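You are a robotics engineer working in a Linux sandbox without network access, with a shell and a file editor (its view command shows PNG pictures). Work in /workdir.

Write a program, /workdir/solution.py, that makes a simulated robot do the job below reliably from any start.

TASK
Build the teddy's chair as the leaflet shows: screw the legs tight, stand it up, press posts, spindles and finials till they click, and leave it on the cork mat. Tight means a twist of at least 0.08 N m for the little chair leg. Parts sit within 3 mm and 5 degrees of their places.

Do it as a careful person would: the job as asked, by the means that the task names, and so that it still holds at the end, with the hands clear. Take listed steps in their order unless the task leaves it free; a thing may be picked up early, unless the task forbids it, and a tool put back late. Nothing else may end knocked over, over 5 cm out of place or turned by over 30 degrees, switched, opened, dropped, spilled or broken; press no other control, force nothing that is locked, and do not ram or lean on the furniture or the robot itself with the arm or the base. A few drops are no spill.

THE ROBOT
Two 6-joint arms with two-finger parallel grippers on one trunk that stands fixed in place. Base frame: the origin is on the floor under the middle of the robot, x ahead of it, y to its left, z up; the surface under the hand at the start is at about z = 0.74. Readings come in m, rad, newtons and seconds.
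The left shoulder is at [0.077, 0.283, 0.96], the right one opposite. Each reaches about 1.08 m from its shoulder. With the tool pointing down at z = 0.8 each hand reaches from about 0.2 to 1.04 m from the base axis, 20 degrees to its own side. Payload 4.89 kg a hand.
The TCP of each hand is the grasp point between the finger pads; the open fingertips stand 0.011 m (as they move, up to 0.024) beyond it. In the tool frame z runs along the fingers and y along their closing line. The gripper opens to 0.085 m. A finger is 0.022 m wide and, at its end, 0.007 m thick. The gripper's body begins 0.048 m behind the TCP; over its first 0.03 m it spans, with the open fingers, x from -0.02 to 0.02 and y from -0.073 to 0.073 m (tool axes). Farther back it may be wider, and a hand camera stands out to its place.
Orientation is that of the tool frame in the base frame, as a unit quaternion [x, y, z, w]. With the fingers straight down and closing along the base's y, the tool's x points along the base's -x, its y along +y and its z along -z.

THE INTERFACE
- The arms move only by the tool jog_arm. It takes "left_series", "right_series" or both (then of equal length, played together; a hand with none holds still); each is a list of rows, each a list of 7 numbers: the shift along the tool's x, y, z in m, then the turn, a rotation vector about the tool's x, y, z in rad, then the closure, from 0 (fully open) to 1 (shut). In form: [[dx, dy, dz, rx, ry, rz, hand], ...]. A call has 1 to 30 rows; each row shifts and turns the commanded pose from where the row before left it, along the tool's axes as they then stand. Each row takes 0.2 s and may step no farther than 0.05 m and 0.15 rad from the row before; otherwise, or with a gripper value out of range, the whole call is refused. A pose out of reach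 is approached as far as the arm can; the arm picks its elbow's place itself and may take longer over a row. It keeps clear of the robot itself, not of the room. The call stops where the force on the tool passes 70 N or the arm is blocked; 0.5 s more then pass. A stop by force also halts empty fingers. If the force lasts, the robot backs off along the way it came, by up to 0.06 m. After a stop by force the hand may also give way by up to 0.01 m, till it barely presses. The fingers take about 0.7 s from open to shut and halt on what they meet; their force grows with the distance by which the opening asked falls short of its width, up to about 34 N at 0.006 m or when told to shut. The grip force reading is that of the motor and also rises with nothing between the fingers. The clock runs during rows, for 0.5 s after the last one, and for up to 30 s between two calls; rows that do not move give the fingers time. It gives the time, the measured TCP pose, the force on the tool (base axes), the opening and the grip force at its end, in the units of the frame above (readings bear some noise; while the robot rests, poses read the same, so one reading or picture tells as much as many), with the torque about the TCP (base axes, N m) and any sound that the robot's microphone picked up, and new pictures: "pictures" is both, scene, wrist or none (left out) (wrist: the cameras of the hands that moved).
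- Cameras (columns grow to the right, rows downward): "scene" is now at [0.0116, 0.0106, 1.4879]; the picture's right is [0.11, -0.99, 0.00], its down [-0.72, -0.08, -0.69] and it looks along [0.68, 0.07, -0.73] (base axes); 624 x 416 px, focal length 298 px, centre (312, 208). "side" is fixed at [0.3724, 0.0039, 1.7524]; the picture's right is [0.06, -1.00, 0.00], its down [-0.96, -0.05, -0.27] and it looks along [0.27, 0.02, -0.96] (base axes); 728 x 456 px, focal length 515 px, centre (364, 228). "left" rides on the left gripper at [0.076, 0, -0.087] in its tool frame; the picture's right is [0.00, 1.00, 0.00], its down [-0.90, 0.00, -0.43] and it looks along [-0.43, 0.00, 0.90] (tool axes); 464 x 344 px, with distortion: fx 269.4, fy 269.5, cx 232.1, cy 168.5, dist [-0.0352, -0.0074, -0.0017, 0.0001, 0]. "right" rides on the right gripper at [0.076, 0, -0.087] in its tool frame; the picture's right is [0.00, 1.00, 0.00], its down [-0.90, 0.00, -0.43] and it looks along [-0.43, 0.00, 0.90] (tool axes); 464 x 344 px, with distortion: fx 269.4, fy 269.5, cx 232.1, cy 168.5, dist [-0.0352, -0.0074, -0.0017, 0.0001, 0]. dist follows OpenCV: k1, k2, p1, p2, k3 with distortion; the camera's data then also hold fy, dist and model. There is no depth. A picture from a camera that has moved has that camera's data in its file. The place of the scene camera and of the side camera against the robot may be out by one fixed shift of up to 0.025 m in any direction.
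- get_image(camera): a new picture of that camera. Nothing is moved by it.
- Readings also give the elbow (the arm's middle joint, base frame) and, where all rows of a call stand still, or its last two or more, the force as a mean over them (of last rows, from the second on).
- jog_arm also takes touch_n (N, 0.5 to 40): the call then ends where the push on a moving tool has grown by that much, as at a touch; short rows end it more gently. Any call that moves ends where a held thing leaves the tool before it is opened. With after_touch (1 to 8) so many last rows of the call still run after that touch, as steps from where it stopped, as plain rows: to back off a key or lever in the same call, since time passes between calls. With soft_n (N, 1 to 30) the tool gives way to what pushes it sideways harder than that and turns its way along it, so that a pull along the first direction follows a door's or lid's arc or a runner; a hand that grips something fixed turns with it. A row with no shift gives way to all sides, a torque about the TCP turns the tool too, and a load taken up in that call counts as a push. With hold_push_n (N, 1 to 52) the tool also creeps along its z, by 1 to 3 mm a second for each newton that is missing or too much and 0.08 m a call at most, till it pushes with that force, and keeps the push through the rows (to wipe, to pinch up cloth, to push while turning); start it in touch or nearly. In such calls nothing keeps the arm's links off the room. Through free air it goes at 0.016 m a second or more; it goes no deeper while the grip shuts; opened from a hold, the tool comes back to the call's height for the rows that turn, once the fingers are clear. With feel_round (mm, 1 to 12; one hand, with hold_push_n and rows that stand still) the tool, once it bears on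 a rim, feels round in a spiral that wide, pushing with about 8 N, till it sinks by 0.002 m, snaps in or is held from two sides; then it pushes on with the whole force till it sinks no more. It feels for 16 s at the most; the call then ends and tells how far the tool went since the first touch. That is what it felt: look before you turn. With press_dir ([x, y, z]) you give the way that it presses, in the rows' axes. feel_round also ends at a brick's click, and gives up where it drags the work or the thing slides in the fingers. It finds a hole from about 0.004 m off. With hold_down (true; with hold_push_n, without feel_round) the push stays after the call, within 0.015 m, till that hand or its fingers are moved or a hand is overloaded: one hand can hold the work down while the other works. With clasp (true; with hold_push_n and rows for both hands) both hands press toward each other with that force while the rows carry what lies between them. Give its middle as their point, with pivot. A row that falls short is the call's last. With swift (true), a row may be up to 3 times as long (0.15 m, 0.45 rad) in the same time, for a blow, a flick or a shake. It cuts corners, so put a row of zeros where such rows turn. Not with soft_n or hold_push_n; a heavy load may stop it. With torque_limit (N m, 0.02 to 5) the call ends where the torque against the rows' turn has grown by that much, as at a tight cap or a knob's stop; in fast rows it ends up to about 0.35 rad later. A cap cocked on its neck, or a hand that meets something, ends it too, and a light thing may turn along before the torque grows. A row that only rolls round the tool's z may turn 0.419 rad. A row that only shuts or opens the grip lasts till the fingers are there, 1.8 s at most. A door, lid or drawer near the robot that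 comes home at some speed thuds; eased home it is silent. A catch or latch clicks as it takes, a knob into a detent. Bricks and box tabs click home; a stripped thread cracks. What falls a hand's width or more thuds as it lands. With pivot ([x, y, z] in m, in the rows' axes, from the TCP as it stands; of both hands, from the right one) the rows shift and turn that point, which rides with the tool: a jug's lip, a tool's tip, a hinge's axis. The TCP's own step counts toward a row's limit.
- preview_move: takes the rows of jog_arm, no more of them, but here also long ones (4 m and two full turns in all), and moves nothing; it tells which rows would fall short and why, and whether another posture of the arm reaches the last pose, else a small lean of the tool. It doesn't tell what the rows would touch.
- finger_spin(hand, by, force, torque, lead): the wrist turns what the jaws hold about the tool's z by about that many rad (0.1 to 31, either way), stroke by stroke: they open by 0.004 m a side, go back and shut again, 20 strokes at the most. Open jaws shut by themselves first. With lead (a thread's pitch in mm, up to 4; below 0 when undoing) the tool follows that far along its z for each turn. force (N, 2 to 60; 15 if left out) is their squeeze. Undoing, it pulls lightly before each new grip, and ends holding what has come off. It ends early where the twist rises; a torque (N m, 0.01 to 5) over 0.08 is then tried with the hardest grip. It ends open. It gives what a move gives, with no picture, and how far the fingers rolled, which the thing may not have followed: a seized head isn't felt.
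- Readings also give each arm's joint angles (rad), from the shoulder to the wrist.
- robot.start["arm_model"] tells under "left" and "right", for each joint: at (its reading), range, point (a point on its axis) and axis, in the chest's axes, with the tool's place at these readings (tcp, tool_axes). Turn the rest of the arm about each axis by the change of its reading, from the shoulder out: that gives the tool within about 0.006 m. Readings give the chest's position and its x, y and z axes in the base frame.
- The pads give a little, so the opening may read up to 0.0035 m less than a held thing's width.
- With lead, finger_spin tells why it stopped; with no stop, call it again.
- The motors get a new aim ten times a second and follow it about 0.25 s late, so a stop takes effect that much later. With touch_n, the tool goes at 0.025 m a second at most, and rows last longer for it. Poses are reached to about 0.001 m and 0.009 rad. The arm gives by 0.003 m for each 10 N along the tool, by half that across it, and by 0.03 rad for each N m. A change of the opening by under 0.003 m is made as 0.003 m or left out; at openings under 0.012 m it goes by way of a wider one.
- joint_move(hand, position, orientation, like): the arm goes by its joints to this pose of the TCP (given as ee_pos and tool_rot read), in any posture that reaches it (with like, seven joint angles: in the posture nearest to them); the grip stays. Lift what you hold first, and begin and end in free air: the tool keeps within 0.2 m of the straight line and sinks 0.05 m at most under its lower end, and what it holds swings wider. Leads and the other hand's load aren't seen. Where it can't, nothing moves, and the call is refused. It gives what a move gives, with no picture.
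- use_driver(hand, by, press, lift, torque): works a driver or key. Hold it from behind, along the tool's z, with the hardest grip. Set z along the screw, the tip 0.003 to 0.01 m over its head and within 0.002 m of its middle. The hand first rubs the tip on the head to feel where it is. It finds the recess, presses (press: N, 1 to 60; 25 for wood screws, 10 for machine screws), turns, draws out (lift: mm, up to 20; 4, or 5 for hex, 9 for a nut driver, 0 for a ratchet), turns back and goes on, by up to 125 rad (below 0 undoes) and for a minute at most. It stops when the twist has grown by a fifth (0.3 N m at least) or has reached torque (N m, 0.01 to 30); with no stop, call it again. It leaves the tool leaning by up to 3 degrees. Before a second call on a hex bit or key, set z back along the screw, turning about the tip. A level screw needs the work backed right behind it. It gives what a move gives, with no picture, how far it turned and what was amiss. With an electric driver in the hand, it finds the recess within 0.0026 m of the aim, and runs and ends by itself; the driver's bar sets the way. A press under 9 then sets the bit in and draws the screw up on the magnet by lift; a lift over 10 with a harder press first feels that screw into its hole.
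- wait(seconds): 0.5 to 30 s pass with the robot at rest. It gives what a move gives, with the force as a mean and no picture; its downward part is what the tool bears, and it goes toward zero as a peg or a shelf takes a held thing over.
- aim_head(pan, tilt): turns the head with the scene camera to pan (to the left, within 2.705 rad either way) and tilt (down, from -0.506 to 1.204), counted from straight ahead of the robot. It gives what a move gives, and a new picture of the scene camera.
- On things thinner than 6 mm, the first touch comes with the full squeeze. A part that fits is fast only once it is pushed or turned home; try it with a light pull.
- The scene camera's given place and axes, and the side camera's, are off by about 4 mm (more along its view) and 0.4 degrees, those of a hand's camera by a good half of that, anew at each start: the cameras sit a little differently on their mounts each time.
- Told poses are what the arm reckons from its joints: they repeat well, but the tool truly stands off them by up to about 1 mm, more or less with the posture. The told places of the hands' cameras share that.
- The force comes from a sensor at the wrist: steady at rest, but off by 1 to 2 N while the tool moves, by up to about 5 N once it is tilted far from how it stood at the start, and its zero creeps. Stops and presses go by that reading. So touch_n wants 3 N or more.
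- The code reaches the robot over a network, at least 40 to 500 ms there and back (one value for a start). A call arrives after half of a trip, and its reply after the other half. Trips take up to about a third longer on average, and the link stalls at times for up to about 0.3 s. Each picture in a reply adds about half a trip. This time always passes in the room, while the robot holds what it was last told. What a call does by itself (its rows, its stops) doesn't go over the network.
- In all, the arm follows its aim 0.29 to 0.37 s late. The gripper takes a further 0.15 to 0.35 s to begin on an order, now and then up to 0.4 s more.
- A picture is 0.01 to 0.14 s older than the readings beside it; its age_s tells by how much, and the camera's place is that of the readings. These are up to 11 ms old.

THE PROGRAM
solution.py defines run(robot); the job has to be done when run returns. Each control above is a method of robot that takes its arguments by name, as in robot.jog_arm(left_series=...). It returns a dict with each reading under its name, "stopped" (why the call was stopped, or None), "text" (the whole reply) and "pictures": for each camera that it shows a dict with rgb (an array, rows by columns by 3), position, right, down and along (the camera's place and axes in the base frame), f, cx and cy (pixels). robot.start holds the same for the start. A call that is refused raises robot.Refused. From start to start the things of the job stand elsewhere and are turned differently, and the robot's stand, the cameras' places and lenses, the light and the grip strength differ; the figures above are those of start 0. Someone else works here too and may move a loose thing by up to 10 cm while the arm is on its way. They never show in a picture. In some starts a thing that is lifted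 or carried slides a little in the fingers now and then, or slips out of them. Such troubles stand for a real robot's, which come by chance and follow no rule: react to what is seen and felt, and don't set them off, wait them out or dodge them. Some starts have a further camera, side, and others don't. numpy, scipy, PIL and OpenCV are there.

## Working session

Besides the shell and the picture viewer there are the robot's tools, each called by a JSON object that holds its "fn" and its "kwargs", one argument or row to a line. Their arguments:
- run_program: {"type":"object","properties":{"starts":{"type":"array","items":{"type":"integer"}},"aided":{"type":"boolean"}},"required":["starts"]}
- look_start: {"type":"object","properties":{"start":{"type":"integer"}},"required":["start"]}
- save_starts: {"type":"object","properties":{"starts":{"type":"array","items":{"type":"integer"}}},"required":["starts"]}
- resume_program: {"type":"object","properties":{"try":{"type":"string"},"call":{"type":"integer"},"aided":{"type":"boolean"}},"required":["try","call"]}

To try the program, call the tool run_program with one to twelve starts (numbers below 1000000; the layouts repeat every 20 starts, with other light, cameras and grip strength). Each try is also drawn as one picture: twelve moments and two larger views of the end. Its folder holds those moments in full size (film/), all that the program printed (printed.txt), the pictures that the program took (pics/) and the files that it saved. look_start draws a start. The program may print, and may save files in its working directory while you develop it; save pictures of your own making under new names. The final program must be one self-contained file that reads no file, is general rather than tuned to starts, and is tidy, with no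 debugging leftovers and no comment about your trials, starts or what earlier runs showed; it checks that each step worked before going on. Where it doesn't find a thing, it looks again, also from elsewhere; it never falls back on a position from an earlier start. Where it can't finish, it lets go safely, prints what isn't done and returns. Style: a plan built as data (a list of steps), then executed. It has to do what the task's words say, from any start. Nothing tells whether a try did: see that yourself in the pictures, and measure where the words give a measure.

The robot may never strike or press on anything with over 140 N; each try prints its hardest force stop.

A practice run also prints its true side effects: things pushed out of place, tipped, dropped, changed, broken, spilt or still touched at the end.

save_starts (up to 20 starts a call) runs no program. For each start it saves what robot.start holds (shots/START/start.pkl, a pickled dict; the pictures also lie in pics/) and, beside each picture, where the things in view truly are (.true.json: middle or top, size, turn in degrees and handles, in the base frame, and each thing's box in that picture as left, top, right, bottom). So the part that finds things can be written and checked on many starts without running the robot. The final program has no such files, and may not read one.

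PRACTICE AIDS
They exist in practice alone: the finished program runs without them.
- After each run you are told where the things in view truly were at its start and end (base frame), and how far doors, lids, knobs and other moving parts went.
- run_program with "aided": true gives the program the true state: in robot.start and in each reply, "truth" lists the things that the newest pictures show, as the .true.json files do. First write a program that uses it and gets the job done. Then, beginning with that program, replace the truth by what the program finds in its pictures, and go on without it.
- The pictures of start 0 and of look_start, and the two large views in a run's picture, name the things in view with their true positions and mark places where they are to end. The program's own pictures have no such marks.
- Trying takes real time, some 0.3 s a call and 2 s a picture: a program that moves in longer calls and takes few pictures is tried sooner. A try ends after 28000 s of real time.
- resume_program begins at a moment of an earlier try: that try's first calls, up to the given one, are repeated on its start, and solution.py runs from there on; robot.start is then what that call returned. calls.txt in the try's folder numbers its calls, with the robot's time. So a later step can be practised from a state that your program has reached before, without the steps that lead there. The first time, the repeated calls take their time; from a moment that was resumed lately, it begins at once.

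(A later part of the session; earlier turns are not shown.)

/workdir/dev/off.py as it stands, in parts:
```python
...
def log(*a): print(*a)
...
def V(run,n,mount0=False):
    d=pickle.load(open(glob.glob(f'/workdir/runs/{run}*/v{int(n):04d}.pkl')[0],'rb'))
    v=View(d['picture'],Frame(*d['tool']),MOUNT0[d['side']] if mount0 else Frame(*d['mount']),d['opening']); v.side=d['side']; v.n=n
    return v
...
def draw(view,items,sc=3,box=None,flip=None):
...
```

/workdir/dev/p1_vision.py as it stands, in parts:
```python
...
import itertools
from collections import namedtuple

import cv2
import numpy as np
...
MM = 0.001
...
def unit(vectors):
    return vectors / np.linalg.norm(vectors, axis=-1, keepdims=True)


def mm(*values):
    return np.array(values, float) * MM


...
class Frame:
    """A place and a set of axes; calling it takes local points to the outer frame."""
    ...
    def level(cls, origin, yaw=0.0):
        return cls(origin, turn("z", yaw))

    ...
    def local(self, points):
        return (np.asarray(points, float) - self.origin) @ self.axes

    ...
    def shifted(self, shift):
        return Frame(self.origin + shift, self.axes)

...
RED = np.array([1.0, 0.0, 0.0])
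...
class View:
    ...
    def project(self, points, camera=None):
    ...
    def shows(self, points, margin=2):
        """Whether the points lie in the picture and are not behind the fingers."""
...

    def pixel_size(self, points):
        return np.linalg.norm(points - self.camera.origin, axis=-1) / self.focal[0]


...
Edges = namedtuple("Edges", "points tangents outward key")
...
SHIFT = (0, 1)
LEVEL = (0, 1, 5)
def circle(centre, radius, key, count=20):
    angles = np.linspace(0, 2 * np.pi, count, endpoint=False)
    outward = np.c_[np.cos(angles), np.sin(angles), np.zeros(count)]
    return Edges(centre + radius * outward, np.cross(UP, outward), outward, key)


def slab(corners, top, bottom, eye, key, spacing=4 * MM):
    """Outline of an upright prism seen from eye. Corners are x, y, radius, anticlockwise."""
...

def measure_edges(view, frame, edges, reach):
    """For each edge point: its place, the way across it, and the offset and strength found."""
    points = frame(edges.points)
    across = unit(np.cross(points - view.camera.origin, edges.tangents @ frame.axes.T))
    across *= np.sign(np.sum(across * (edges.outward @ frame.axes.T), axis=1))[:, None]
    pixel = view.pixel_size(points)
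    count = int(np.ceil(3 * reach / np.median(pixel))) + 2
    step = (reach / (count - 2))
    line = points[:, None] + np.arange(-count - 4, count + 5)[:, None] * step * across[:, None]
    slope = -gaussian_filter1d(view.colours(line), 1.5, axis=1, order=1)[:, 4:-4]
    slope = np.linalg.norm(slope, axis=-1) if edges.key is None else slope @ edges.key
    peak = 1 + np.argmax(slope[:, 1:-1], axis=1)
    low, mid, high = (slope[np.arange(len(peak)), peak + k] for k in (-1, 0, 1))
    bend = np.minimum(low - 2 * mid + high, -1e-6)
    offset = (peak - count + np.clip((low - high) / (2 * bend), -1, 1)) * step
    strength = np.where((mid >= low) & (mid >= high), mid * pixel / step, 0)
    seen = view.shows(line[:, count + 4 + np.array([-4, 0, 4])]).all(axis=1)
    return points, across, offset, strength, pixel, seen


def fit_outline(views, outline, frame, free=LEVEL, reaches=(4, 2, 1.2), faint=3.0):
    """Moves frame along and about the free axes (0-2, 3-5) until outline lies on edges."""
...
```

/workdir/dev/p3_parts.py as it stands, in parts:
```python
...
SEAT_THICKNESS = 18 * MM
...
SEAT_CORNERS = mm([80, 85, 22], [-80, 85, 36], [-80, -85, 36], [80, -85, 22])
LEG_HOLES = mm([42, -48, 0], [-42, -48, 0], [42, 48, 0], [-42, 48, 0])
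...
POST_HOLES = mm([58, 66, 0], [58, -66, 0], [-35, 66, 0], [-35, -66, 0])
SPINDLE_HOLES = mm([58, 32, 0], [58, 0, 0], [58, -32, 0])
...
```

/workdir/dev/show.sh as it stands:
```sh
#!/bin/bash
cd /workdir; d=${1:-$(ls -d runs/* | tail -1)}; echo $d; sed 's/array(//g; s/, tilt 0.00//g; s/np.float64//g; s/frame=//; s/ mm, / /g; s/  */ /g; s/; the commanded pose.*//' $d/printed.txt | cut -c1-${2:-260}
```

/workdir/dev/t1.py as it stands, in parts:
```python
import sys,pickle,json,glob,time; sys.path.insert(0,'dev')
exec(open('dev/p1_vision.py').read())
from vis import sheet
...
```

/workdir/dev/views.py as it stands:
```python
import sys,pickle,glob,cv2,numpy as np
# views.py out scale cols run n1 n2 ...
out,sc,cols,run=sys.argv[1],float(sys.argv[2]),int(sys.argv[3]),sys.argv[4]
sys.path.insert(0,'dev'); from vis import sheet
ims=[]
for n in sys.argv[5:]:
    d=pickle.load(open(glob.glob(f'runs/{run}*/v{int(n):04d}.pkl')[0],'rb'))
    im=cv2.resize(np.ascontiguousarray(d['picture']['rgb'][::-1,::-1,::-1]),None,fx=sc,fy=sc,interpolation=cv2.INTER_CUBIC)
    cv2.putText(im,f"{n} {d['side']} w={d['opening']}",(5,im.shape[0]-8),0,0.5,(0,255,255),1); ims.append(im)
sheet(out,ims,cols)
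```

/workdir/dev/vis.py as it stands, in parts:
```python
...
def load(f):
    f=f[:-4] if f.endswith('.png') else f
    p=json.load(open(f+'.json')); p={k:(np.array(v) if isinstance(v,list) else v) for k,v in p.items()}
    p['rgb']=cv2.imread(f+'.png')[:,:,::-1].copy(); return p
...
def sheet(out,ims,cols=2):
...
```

View /workdir/tmp/a.png

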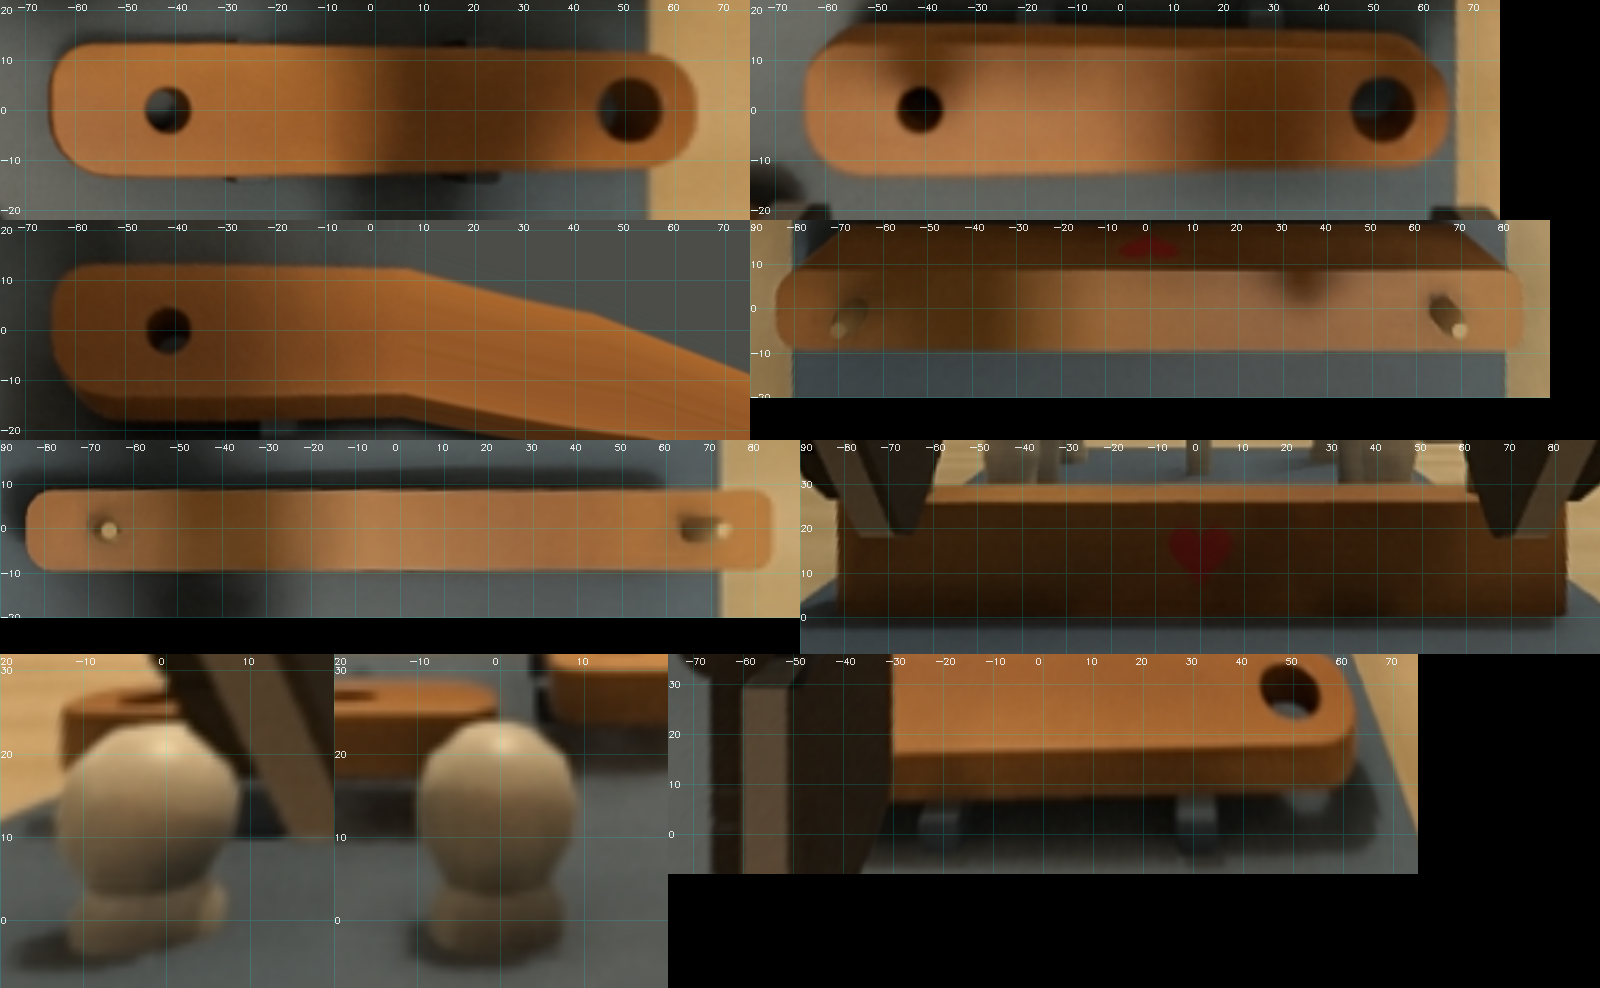

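```bash
cd /workdir; ls runs/013_start0 | grep pkl | tr '\n' ' '; python3 dev/views.py tmp/a.png 0.85 4 013 336 339 343 390 436 438 482 520; dev/show.sh runs/011_start0 150 | sed -n '/#211/,/#231/p'; dev/show.sh runs/011_start3 150 | sed -n '/#202/,/#226/p'; grep -n "snap" -B1 -A3 runs/013_start0/printed.txt | head -3
```

```text
v0330.pkl v0336.pkl v0339.pkl v0343.pkl v0352.pkl v0355.pkl v0359.pkl v0374.pkl v0378.pkl v0387.pkl v0390.pkl v0392.pkl v0401.pkl v0404.pkl v0408.pkl v0423.pkl v0427.pkl v0433.pkl v0436.pkl v0438.pkl v0447.pkl v0450.pkl v0454.pkl v0469.pkl v0473.pkl v0479.pkl v0482.pkl v0489.pkl v0498.pkl v0501.pkl v0505.pkl v0520.pkl #211 t=356.1 seat 0.8301886792452831 [0.73 1. ] [2.08 1.94 0. ] 0.0201
#218 t=364.9 depth [ 0.12 -0.17 8.1 ]
#219 t=367.1 turned 2.61 [-0.08 -0.07 7.7 ] [-2.8 1.1 8.8] [-0.02 -0.05 0.02] None
#223 t=377.6 turned 8.21 [ 0.42 -0.27 3.5 ] [-2.3 0.6 9.2] [0.01 0. 0.04] None
#228 t=389.3 turned 13.82 [-0.08 -0.27 1.4 ] [-2.9 1.4 9.1] [-0.01 0.03 0.03] None
#234 t=401.5 turned 19.42 [ 0.22 -0.47 0.6 ] [-2.4 0.1 8.9] [0.1 0.02 0.03] None
#240 t=413.8 turned 25.01 [ 0.42 -0.57 -0.7 ] [-0.2 0.6 8.4] [0.02 0.01 0.14] None
#249 t=425.9 turned 25.39 [ 0.52 -0.97 -1.5 ] [-0.4 0.1 0.6] [-0.07 -0.12 -0.08] stopped in row 3 (left hand): the torque grew by the amount asked
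 TRUE [('mat', [719, 102, 744], -110.0, None), ('seat', [721, 102, 753], 66.0, 180), ('leg', [779, 129, 820], -110.0, 180), ('leg', [740, 41, 820], -1
#252 t=428.4 CHECKPOINT leg3
#252 t=428.4 place ((0.032728615951692894), [664. 70. 887.] yaw 160.00, (0.020889650865175358), (0.03193217878539925))
#254 t=436.7 joints [-0.59 -0.24 0. 2.39 0.58 -0.63 1.57]
#254 t=436.7 options [((347.32109333625704), (198.2351009994275), (182.95082416628216)), ((164.37026916997485), (198.2351009994275), (-177.04917583371
#257 t=445.6 grip 0.0208 [ 0.3 -0.5 0.6]
#258 t=447.6 lifted [-0.1 0.6 -3.5] [ 0.12 0.05 -0.01]
 TRUE [('mat', [719, 102, 744], -110.0, None), ('seat', [720, 104, 782], 66.0, 179), ('leg', [779, 129, 849], -110.0, 179), ('leg', [739, 41, 847], -1
#260 t=454.1 turned [-0.3 0.7 -3.3] [-0.31 -0.12 0.01]
 TRUE [('mat', [719, 102, 744], -110.0, None), ('seat', [666, 70, 869], -112.0, 178), ('leg', [608, 42, 936], 72.0, 178), ('leg', [644, 131, 934], 69.
#262 t=457.1 joints [ 0.32 0.44 0. 2.4 1.27 -1.54 1.57]
#265 t=461.4 grip 0.0182 [-1.5 -0.1 -0.6] [ 1.3 -1. -1.3]
 TRUE [('mat', [719, 102, 744], -110.0, None), ('seat', [667, 70, 870], -112.0, 179), ('leg', [609, 43, 937], 72.0, 179), ('leg', [645, 132, 936], 68.
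#270 t=468.5 alone [-0.3 -0.9 -0.4] [-0.18 0.22 0.26]
 TRUE [('mat', [719, 102, 744], -110.0, None), ('seat', [667, 70, 870], -112.0, 180), ('leg', [609, 42, 937], 72.0, 180), ('leg', [646, 130, 936], 68.
#273 t=473.0 rolled [-0.1 -0.8 -3.8] [-0.08 0.24 0.23] [ 0.32 0.41 0. 2.12 0.96 -1.53 0. ]
 TRUE [('mat', [719, 102, 744], -110.0, None), ('seat', [666, 69, 931], 165.0, 90), ('leg', [601, 22, 885], 151.0, 90), ('leg', [605, 21, 981], -14.0,
#275 t=475.8 rolled [ 0.6 -1.9 -3.6] [-0.14 0.3 0.35] [ 0.31 0.41 0. 2.12 0.96 -1.53 -1.57]
 TRUE [('mat', [719, 102, 744], -110.0, None), ('seat', [666, 69, 930], 72.0, 0), ('leg', [641, 128, 863], -112.0, 0), ('leg', [611, 36, 864], -108.0,
#278 t=479.3 down [ 0.19 -0.59 0.1 ] [ 0.8 -1. -3.1]
 TRUE [('mat', [719, 102, 744], -110.0, None), ('seat', [667, 68, 878], 73.0, 0), ('leg', [641, 126, 811], -111.0, 0), ('leg', [613, 35, 811], -108.0,
#279 t=479.3 CHECKPOINT held
 TRUE [('mat', [719, 102, 744], -110.0, None), ('seat', [667, 68, 878], 73.0, 0), ('leg', [641, 126, 811], -111.0, 0), ('leg', [612, 35, 811], -108.0,
#285 t=489.8 joints [-0.48 -0.13 0. 1.91 1.77 1.57 -0.49]
#285 t=489.8 CHECKPOINT up
#202 t=424.1 seat 0.8076923076923077 [0.69 1. ] [-0.24 -1.61 0. ] 0.0203
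#213 t=440.8 depth [-0.15 -0.23 7.8 ]
#214 t=443.9 turned 3.44 [ 2.05 -0.13 3.4 ] [3.7 0.7 7.3] [ 0.01 -0.14 0.01] None
#220 t=458.1 turned 9.06 [ 0.15 -0.73 2.5 ] [-2. 1.5 8.9] [ 0.07 -0.01 0.03] None
#227 t=474.5 turned 14.65 [-0.05 -0.63 1.1 ] [-1. -0.8 8.6] [0. 0.04 0.02] None
#234 t=490.0 turned 20.26 [-0.05 -0.63 0.2 ] [-1.9 -0.8 8. ] [0.01 0.03 0.01] None
#240 t=504.8 turned 25.55 [ 0.35 -0.43 -1.6 ] [ 0.4 -0.2 0.1] [-0.03 -0.08 -0.07] stopped in row 14 (left hand): the torque grew by the amount asked
 TRUE [('mat', [656, 18, 744], -77.0, None), ('seat', [654, 15, 753], 105.0, 180), ('leg', [682, 72, 820], -54.0, 180), ('leg', [707, -21, 820], -60.0
#243 t=508.1 CHECKPOINT leg3
#243 t=508.1 place ((0.06745705395666776), [620. 20. 887.] yaw -170.00, (0.09356644533189817), (0.05935040942347794))
#245 t=518.6 joints [-0.58 -0.25 0. 2.39 0.58 -0.65 1.58]
#245 t=518.6 options [((339.6426016659276), (235.46305305781496), (-184.2771278921053)), ((699.6426016659276), (235.46305305781496), (-544.27712789210
#249 t=527.9 grip 0.0213 [0.2 0.1 0.2]
#250 t=530.3 lifted [-0.3 0.4 -4. ] [ 0.05 0.18 -0.03]
 TRUE [('mat', [656, 18, 744], -77.0, None), ('seat', [652, 16, 781], 105.0, 179), ('leg', [682, 72, 849], -54.0, 179), ('leg', [706, -20, 847], -60.0
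#252 t=537.8 turned [ 0.3 0.4 -3.8] [-0.21 -0.12 0. ]
 TRUE [('mat', [656, 18, 744], -77.0, None), ('seat', [622, 18, 869], -79.0, 178), ('leg', [588, -36, 936], 122.0, 178), ('leg', [570, 58, 934], 117.0
#254 t=542.2 joints [ 0.94 0.66 0. 1.89 0.98 -2.68 1.57]
#257 t=548.0 grip 0.0178 [ 2.8 -5.2 2.7] [ 1.8 -1.1 -1. ]
 TRUE [('mat', [656, 18, 744], -77.0, None), ('seat', [621, 18, 871], -79.0, 179), ('leg', [588, -36, 938], 122.0, 179), ('leg', [570, 58, 937], 117.0
#262 t=558.4 alone [ 5.1 -5.9 2.8] [-0.16 0.63 0.96]
 TRUE [('mat', [656, 18, 744], -77.0, None), ('seat', [621, 18, 870], -79.0, 180), ('leg', [589, -37, 938], 122.0, 180), ('leg', [571, 57, 937], 116.0
#265 t=564.1 rolled [ 5. -6.1 -0.9] [-0.12 0.62 0.99] [ 0.76 0.59 0. 1.78 0.81 -2.51 -0.01]
 TRUE [('mat', [656, 18, 744], -77.0, None), ('seat', [619, 21, 928], -2.0, 90), ('leg', [591, -52, 879], -171.0, 90), ('leg', [589, -52, 975], -171.0
#267 t=568.1 rolled [ 5.1 -5.4 -1. ] [-0.19 0.61 0.91] [ 0.76 0.59 0. 1.78 0.81 -2.51 -1.57]
 TRUE [('mat', [656, 18, 744], -77.0, None), ('seat', [619, 25, 931], 99.0, 0), ('leg', [570, 65, 864], -102.0, 0), ('leg', [585, -30, 864], -96.0, 0)
#270 t=572.9 down [-0.08 0.11 0.2 ] [ 5.3 -6.1 -0.2]
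 TRUE [('mat', [656, 18, 744], -77.0, None), ('seat', [619, 25, 878], 99.0, 0), ('leg', [570, 66, 811], -102.0, 0), ('leg', [585, -29, 811], -97.0, 0)
#271 t=572.9 CHECKPOINT held
 TRUE [('mat', [656, 18, 744], -77.0, None), ('seat', [619, 25, 878], 99.0, 0), ('leg', [570, 66, 811], -102.0, 0), ('leg', [585, -29, 811], -97.0, 0)
#277 t=587.1 joints [-0.49 -0.14 0. 1.91 1.77 1.57 -0.49]
#277 t=587.1 CHECKPOINT up
7-#347 t=557.7 push12 [-0.41  0.54  1.6 ] [ 0.  -0.1 11.4] [-0.1   0.07  0.03] None
8:#348 t=559.6 TEXT heard: snap
9-#348 t=559.6 push16 [-0.11  0.84  0.6 ] [-0.9 -0.3 16.4] [-0.22  0.11  0.  ] None
```

View /workdir/tmp/a.png

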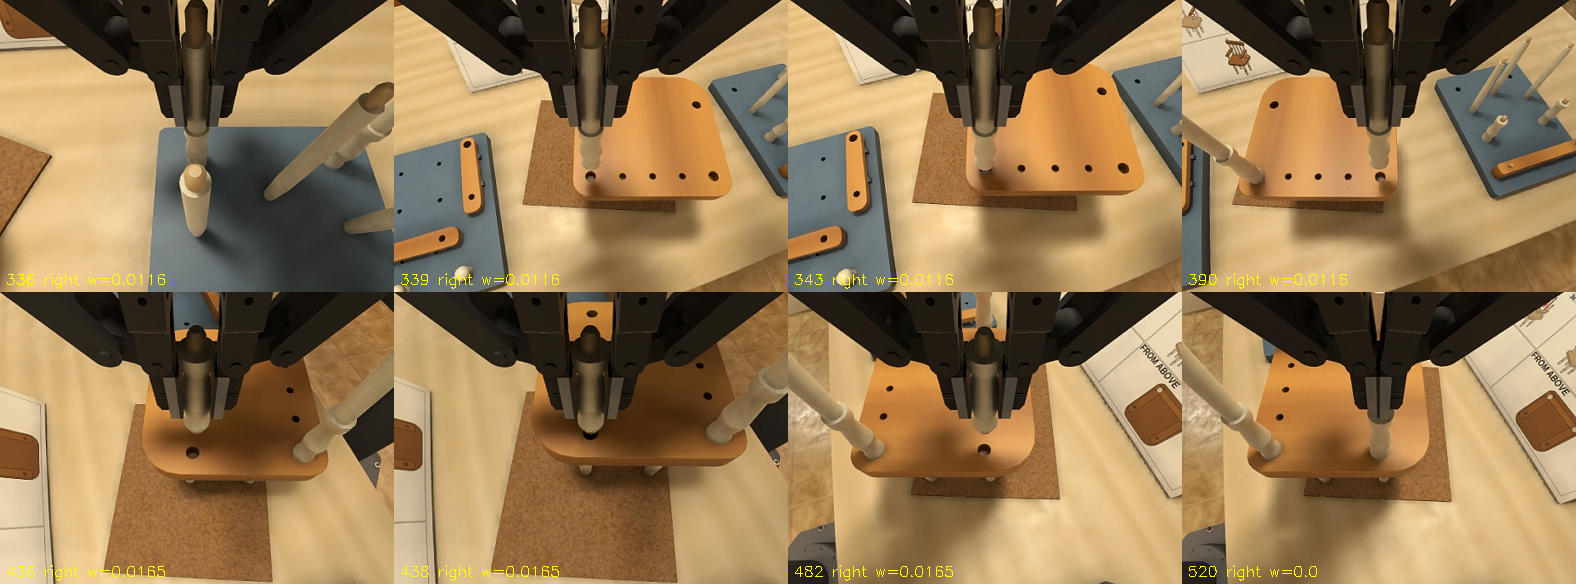

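```bash
cd /workdir; python3 - <<'E'
s=open('dev/p1_vision.py').read()
s=s.replace("from collections import namedtuple\n","from collections import namedtuple\nfrom functools import cached_property\n")
s=s.replace('''    def pixel_size(self, points):''','''    def rays(self, pixels):
        matrix = np.array([[self.focal[0], 0, self.centre[0]], [0, self.focal[1], self.centre[1]], [0, 0, 1]])
        flat = cv2.undistortPoints(np.array(pixels, float).reshape(-1, 1, 2), matrix, self.lens)[:, 0]
        return unit(np.c_[flat, np.ones(len(flat))] @ self.camera.axes.T).reshape(*np.shape(pixels)[:-1], 3)

    @cached_property
    def clear(self):
        """For each pixel, whether it shows the room and not the fingers."""
        rows, columns = np.indices(self.rgb.shape[:2])
        return self.shows(self.camera.origin + 0.3 * self.rays(np.stack([columns, rows], axis=-1)))

    @cached_property
    def edges(self):
        """For each pixel a complex number: up to 1 at a clear edge, at twice its normal's angle."""
        logs = cv2.GaussianBlur(np.log(self.rgb + 16), (0, 0), 0.8)
        slope = np.gradient(logs, axis=1) + 1j * np.gradient(logs, axis=0)
        field = np.sum(slope ** 2, axis=-1) / (np.sum(np.abs(slope) ** 2, axis=-1) + 0.03 ** 2) * self.clear
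        return cv2.GaussianBlur(field.real, (0, 0), 0.7) + 1j * cv2.GaussianBlur(field.imag, (0, 0), 0.7)

    def pixel_size(self, points):''')
s=s.replace('''def measure_edges(''','''def placed(outline, frame):
    """The outline of a thing that stands at frame."""
    def moved(eye):
        return [Edges(frame(e.points), e.tangents @ frame.axes.T, e.outward @ frame.axes.T, e.key)
                for e in outline(frame.local(eye))]
    return moved


def grid(*spans, step):
    """All shifts up to the given spans along x, y and z."""
    lines = [np.arange(-int(span / step), int(span / step) + 1) * step for span in spans]
    return np.stack(np.meshgrid(*lines), axis=-1).reshape(-1, 3)


def rate_outline(views, outline, frame, shifts):
    """For each shift of the frame, how well the outline runs along edges of the views: 0 to 1."""
    total = 0.0
    for view in views:
        edges = outline(frame.local(view.camera.origin))
        points = frame(np.concatenate([e.points for e in edges]))
        tangents = np.concatenate([e.tangents for e in edges]) @ frame.axes.T
        run = (view.project(points + MM * tangents) - view.project(points)) @ [1, 1j]
        pixels = np.rint(view.project(points + shifts[:, None])).astype(int)
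        columns, rows = np.moveaxis(np.clip(pixels, 0, np.array(view.rgb.shape[1::-1]) - 1), -1, 0)
        total += np.mean(-(view.edges[rows, columns] * np.exp(-2j * np.angle(run))).real, axis=1)
    return total / len(views)


def search_outline(views, outline, frames, shifts):
    """The best of the frames with the best of the shifts, and its rating."""
    ratings = np.array([rate_outline(views, outline, frame, shifts) for frame in frames])
    k, n = np.unravel_index(np.argmax(ratings), ratings.shape)
    return frames[k].shifted(shifts[n]), ratings[k, n]


def find_level(views, outline, guess, span, turning):
    """Fits a thing that stands level within span and turning (degrees) of the guess."""
    frames = [guess @ Frame.level((0, 0, 0), yaw) for yaw in np.arange(-(turning // 2), turning // 2 + 1) * 2]
    frame, _ = search_outline(views, outline, frames, grid(span, span, 0, step=max(1.5 * MM, span / 40)))
    return fit_outline(views, outline, frame, LEVEL if turning else SHIFT, reaches=(3, 2, 1.2))


def measure_edges(''')
open('dev/p1_vision.py','w').write(s)
s=open('dev/p3_parts.py').read()
s+='''

def board(corners, thickness, holes=(), spacing=4 * MM):
    """Outline of a board whose upper face lies at z = 0; holes are middle and radius."""
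    def outline(eye):
        upper = slab(corners, 0.0, 0.0, eye, None, spacing)
        lower = slab(corners, 0.0, -thickness, eye, None, spacing)
        near = lower.points[:, 2] < 0
        return [upper, Edges(*(column[near] for column in lower[:3]), None),
                *(circle(middle, radius, -RED) for middle, radius in holes)]
    return outline


ARMREST = placed(board(mm([64.5, 11, 10], [-64.5, 13.6, 12], [-64.5, -13.6, 12], [64.5, -11, 10]), 10 * MM,
                [(mm(51.5, 0, 0), 6.5 * MM), (mm(-41.5, 0, 0), 4.5 * MM)]), Frame(mm(0, 0, 10)))
RAIL = placed(board(mm([84, 9, 6], [-84, 9, 6], [-84, -9, 6], [84, -9, 6]), 26 * MM), Frame(mm(0, 0, 26)))
'''
open('dev/p3_parts.py','w').write(s)
E
cat > tmp/t.py <<'E'
exec(open('/workdir/dev/off.py').read())
under=board(SEAT_CORNERS,SEAT_THICKNESS,[(h,3*MM) for h in LEG_HOLES],8*MM)
ims=[]
for run,n,g in [('011_start20',18,Frame.level(mm(708,100,762),-21)),('011_start20',39,Frame.level(mm(750,140,762),-30)),('011_start5',206,Frame.level(mm(766,34,762),-21)),('011_start5',206,Frame.level(mm(716,94,762),-1))]:
    v=V(run,n); t=time.time(); fit=find_level([v],under,g,.1,30); print(fit,time.time()-t, rate_outline([v],under,fit.frame,np.zeros((1,3))))
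    ims.append(draw(v,[(under,fit.frame)],1.1))
top=board(SEAT_CORNERS,SEAT_THICKNESS,[(h,5.5*MM) for h in POST_HOLES]+[(h,3.5*MM) for h in SPINDLE_HOLES],8*MM)
for n in (390,436,482,520):
    v=V('013',n); t=time.time(); fit=find_level([v],top,Frame.level(mm(640,90,887),150),.1,30); print(fit,time.time()-t, rate_outline([v],top,fit.frame,np.zeros((1,3))))
    ims.append(draw(v,[(top,fit.frame)],1.1))
v=V('012',333); fit=find_level([v],ARMREST,Frame.level(mm(640,408,768),90),.02,10); print(fit); ims.append(draw(v,[(ARMREST,fit.frame)],1.1))
sheet('tmp/a.png',ims,3)
E
python3 tmp/t.py; python3 -c "
import pickle; d=pickle.load(open('shots/0/start.pkl','rb'))
print([j['range'] for j in d['arm_model']['left']['joints']] if 'joints' in d['arm_model']['left'] else d['arm_model']['left']); print([k for k in d])"
```

```text
{'at': [-0.12095, 0.30351, 0.0, 1.53659, 1.84045, 1.5708, -0.1213], 'range': [[-2.96706, 2.96706], [-1.65806, 1.95477], [0.0, 0.0], [0.03491, 2.86234], [-1.15192, 4.76475], [-2.96706, 2.96706], [-3.05433, 3.05433]], 'point': [[0.06, 0.42, 0.0], [0.0767, 0.283, 0.0], [0.0767, 0.283, 0.0], [0.187, 0.4284, 0.4056], [0.5621, 0.474, 0.3012], [0.5774, 0.3479, 0.3012], [0.6767, 0.36, 0.2013]], 'axis': [[0.0, 0.0, -1.0], [-0.1207, 0.9927, 0.0], [0.0, 0.0, 0.0], [-0.1207, 0.9927, 0.0], [0.1207, -0.9927, 0.0], [0.9927, 0.1207, 0.0002], [-0.0002, -0.0001, 1.0]], 'slides': [False, False, False, False, False, False, False], 'tcp': [0.6767, 0.36, 0.0592], 'tool_axes': [[-1.0, 0.0002, -0.0002], [0.0002, 1.0, 0.0001], [0.0002, 0.0001, -1.0]]}
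['stopped', 'text', 'time_s', 'left_ee_pos', 'left_tool_rot', 'left_force', 'left_ft_torque', 'left_gripper_width', 'left_grip_force', 'left_joint angles', 'left_elbow', 'right_ee_pos', 'right_tool_rot', 'right_force', 'right_ft_torque', 'right_gripper_width', 'right_grip_force', 'right_joint angles', 'right_elbow', 'chest position', 'chest axes', 'head pan, tilt', 'pictures', 'arm_model']
numpy/_core/fromnumeric.py:3860: RuntimeWarning: Mean of empty slice.
  return _methods._mean(a, axis=axis, dtype=dtype,
numpy/_core/_methods.py:144: RuntimeWarning: invalid value encountered in scalar divide
  ret = ret.dtype.type(ret / rcount)
Traceback (most recent call last):
  File "/workdir/tmp/t.py", line 5, in <module>
    v=V(run,n); t=time.time(); fit=find_level([v],under,g,.1,30); print(fit,time.time()-t, rate_outline([v],under,fit.frame,np.zeros((1,3))))
                                   ~~~~~~~~~~^^^^^^^^^^^^^^^^^^^
  File "<string>", line 346, in find_level
  File "<string>", line 373, in fit_outline
  File "<string>", line 355, in measure_edges
ValueError: cannot convert float NaN to integer
```

View /workdir/tmp/a.png

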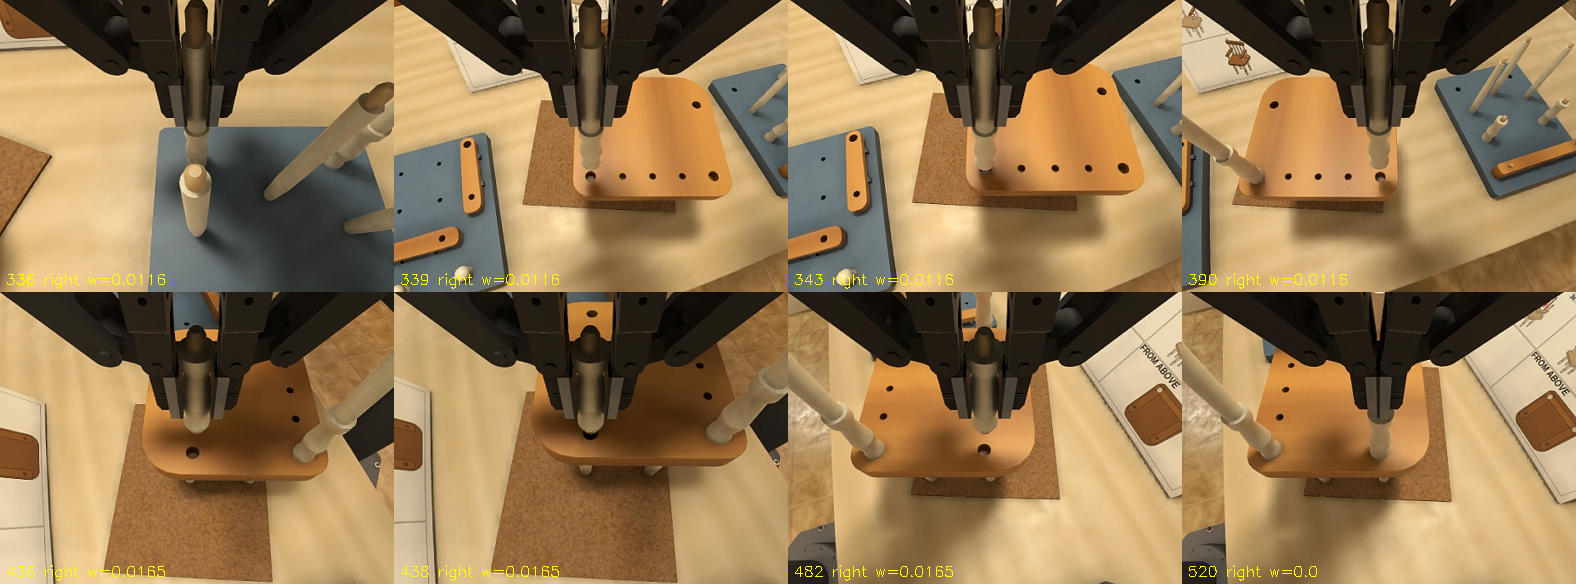

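```bash
cd /workdir; sed -i 's|count = int(np.ceil(3 \* reach / np.median(pixel))) + 2|count = int(np.ceil(3 * reach / view.pixel_size(frame.origin))) + 2|' dev/p1_vision.py; python3 tmp/t.py
```

```text
Fit(frame=[716.1 104.9 762. ] mm, yaw -19.79, tilt 0.00, share=np.float64(0.4472049689440994), spread=array([0., 0., 0.]), shares=array([0.46,  nan, 0.35, 1.  , 0.15, 0.25])) 2.1033201217651367 [0.5]
Fit(frame=[719.  102.5 762. ] mm, yaw -19.96, tilt 0.00, share=np.float64(0.9485294117647058), spread=array([0., 0., 0.]), shares=array([0.91,  nan, 1.  , 0.9 , 1.  , 1.  ])) 2.036860227584839 [0.72]
Fit(frame=[765.7  37.9 762. ] mm, yaw -23.89, tilt 0.00, share=np.float64(0.6153846153846154), spread=array([0., 0., 0.]), shares=array([0.75, 1.  , 0.  , 0.05, 0.1 , 1.  ])) 2.503127336502075 [0.32]
Fit(frame=[765.7  37.9 762. ] mm, yaw -23.89, tilt 0.00, share=np.float64(0.6153846153846154), spread=array([0., 0., 0.]), shares=array([0.75, 1.  , 0.  , 0.05, 0.1 , 1.  ])) 1.8748738765716553 [0.32]
Fit(frame=[668.  66. 887.] mm, yaw 162.58, tilt 0.00, share=np.float64(0.7582938388625592), spread=array([0., 0., 0.]), shares=array([0.81, 0.9 , 0.85, 0.1 , 0.  , 1.  , 1.  , 1.  , 1.  ])) 2.948291301727295 [0.57]
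Fit(frame=[671.6  69.1 887. ] mm, yaw 161.90, tilt 0.00, share=np.float64(0.6458333333333334), spread=array([0., 0., 0.]), shares=array([0.81, 0.85, 0.  , 0.  , 0.  , 1.  , 0.  , 0.2 , 1.  ])) 3.0394411087036133 [0.4]
Fit(frame=[671.9  68.2 887. ] mm, yaw 161.84, tilt 0.00, share=np.float64(0.5985915492957746), spread=array([0., 0., 0.]), shares=array([0.69, 0.9 , 0.05, 0.  , 0.85, 0.  , 1.  , 0.  , 0.  ])) 3.036769390106201 [0.34]
Fit(frame=[674.1  69.9 887. ] mm, yaw 162.90, tilt 0.00, share=np.float64(0.6546762589928058), spread=array([0., 0., 0.]), shares=array([0.77, 0.85, 0.1 , 0.  , 0.05, 0.  , 1.  , 1.  , 0.  ])) 3.098463773727417 [0.33]
Fit(frame=[639.2 408.1 768. ] mm, yaw 89.97, tilt 0.00, share=np.float64(0.8181818181818182), spread=array([0., 0., 0.]), shares=array([0.8, 0. , 1. , 1. ]))<string>:394: RuntimeWarning: invalid value encountered in divide
```

View /workdir/tmp/a.png

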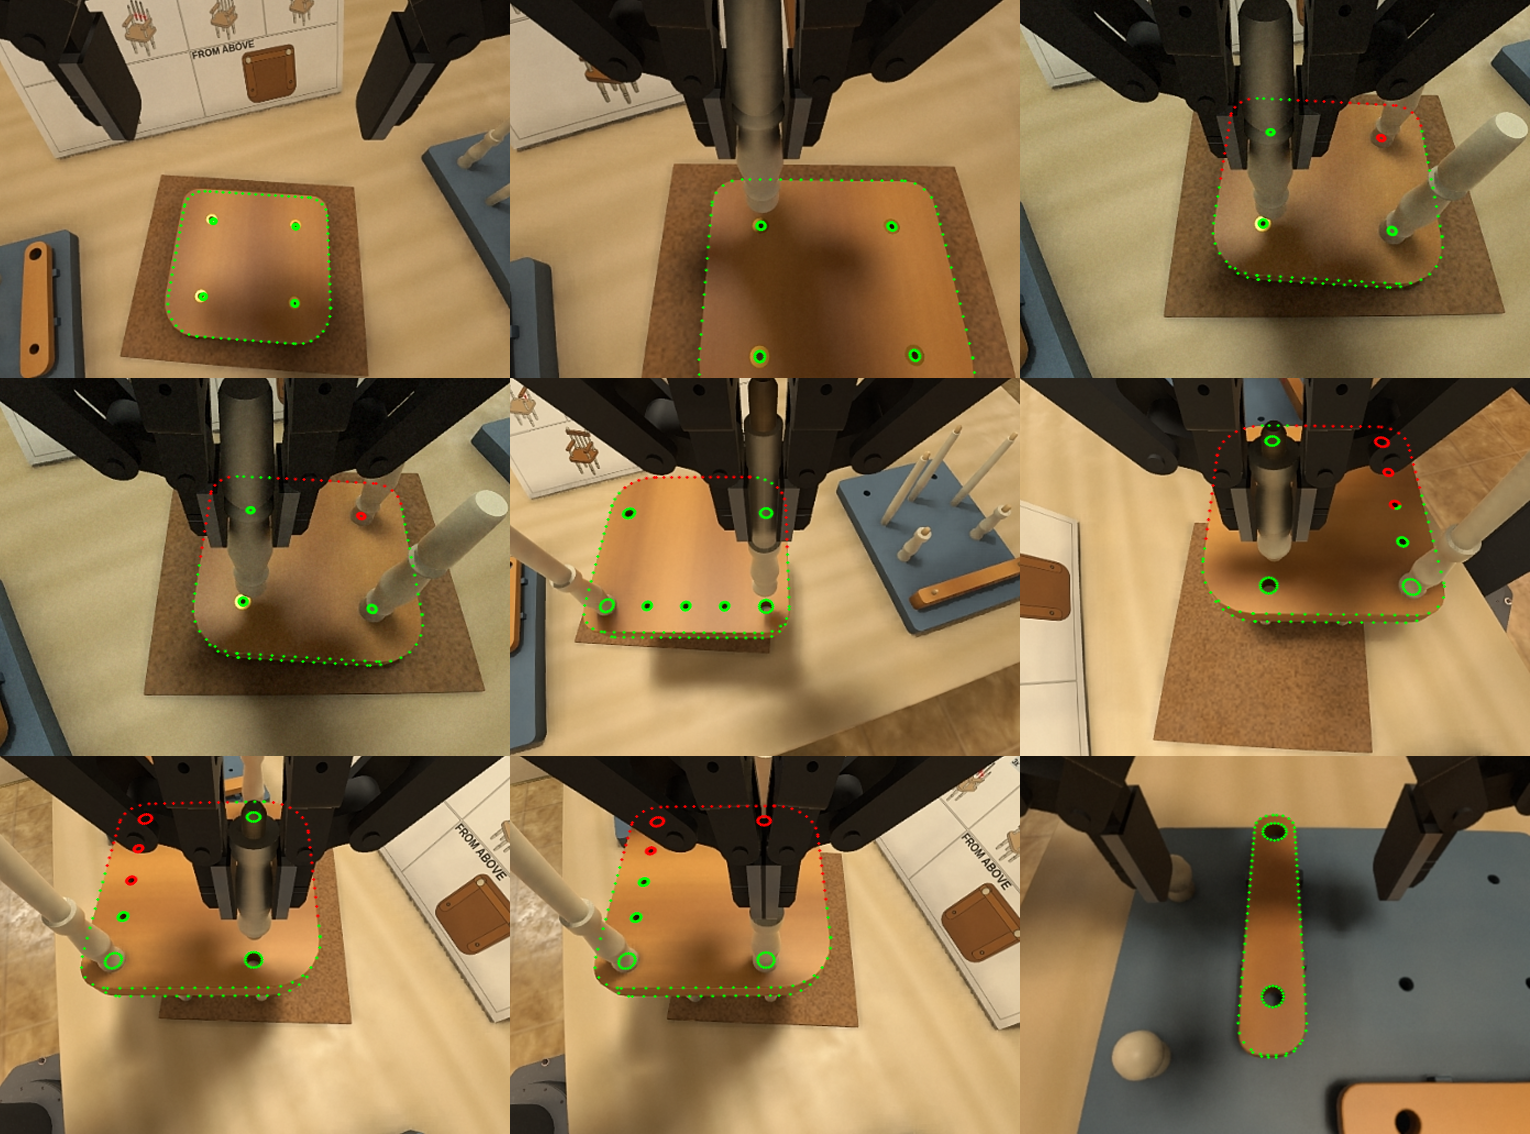

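```bash
cd /workdir && ls && ls dev runs && wc -l dev/*.py && cat dev/build.sh dev/show.sh
```

```text
__pycache__
dev
pics
runs
shots
solution.py
start0
tmp
dev:
ba1.py
build.sh
devtools.py
e1.py
e2.py
e3.py
e4.py
e5.py
e6.py
e7.py
e8.py
e9.py
lib0.py
mont.py
off.py
p1_vision.py
p2_arm.py
p3_parts.py
p4_job.py
profs.py
profs2.py
reach.py
show.sh
t1.py
views.py
vis.py

runs:
002_start0
003_start0
004_start0
005_start0
006_start0
007_start0
008_start0
009_start0
010_start0
011_start0
011_start20
011_start3
011_start5
012_start0
013_start0
   46 dev/ba1.py
   58 dev/devtools.py
   12 dev/e1.py
   22 dev/e2.py
   32 dev/e3.py
   16 dev/e4.py
   19 dev/e5.py
    8 dev/e6.py
   24 dev/e7.py
   20 dev/e8.py
   61 dev/e9.py
   76 dev/lib0.py
   15 dev/mont.py
   34 dev/off.py
  396 dev/p1_vision.py
  151 dev/p2_arm.py
   63 dev/p3_parts.py
  221 dev/p4_job.py
   14 dev/profs.py
    8 dev/profs2.py
   20 dev/reach.py
   18 dev/t1.py
   10 dev/views.py
   49 dev/vis.py
 1393 total
#!/bin/bash
# build.sh tail.py [statefile]
cd /workdir
{ cat dev/p[0-9]*.py dev/devtools.py; if [ -n "$2" ]; then echo "STATE = $(cat $2)"; else echo "STATE = None"; fi; cat $1; } > solution.py
python3 -m py_compile solution.py && echo built
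#!/bin/bash
cd /workdir; d=${1:-$(ls -d runs/* | tail -1)}; echo $d; sed 's/array(//g; s/, tilt 0.00//g; s/np.float64//g; s/frame=//; s/ mm, / /g; s/  */ /g; s/; the commanded pose.*//' $d/printed.txt | cut -c1-${2:-260}
```

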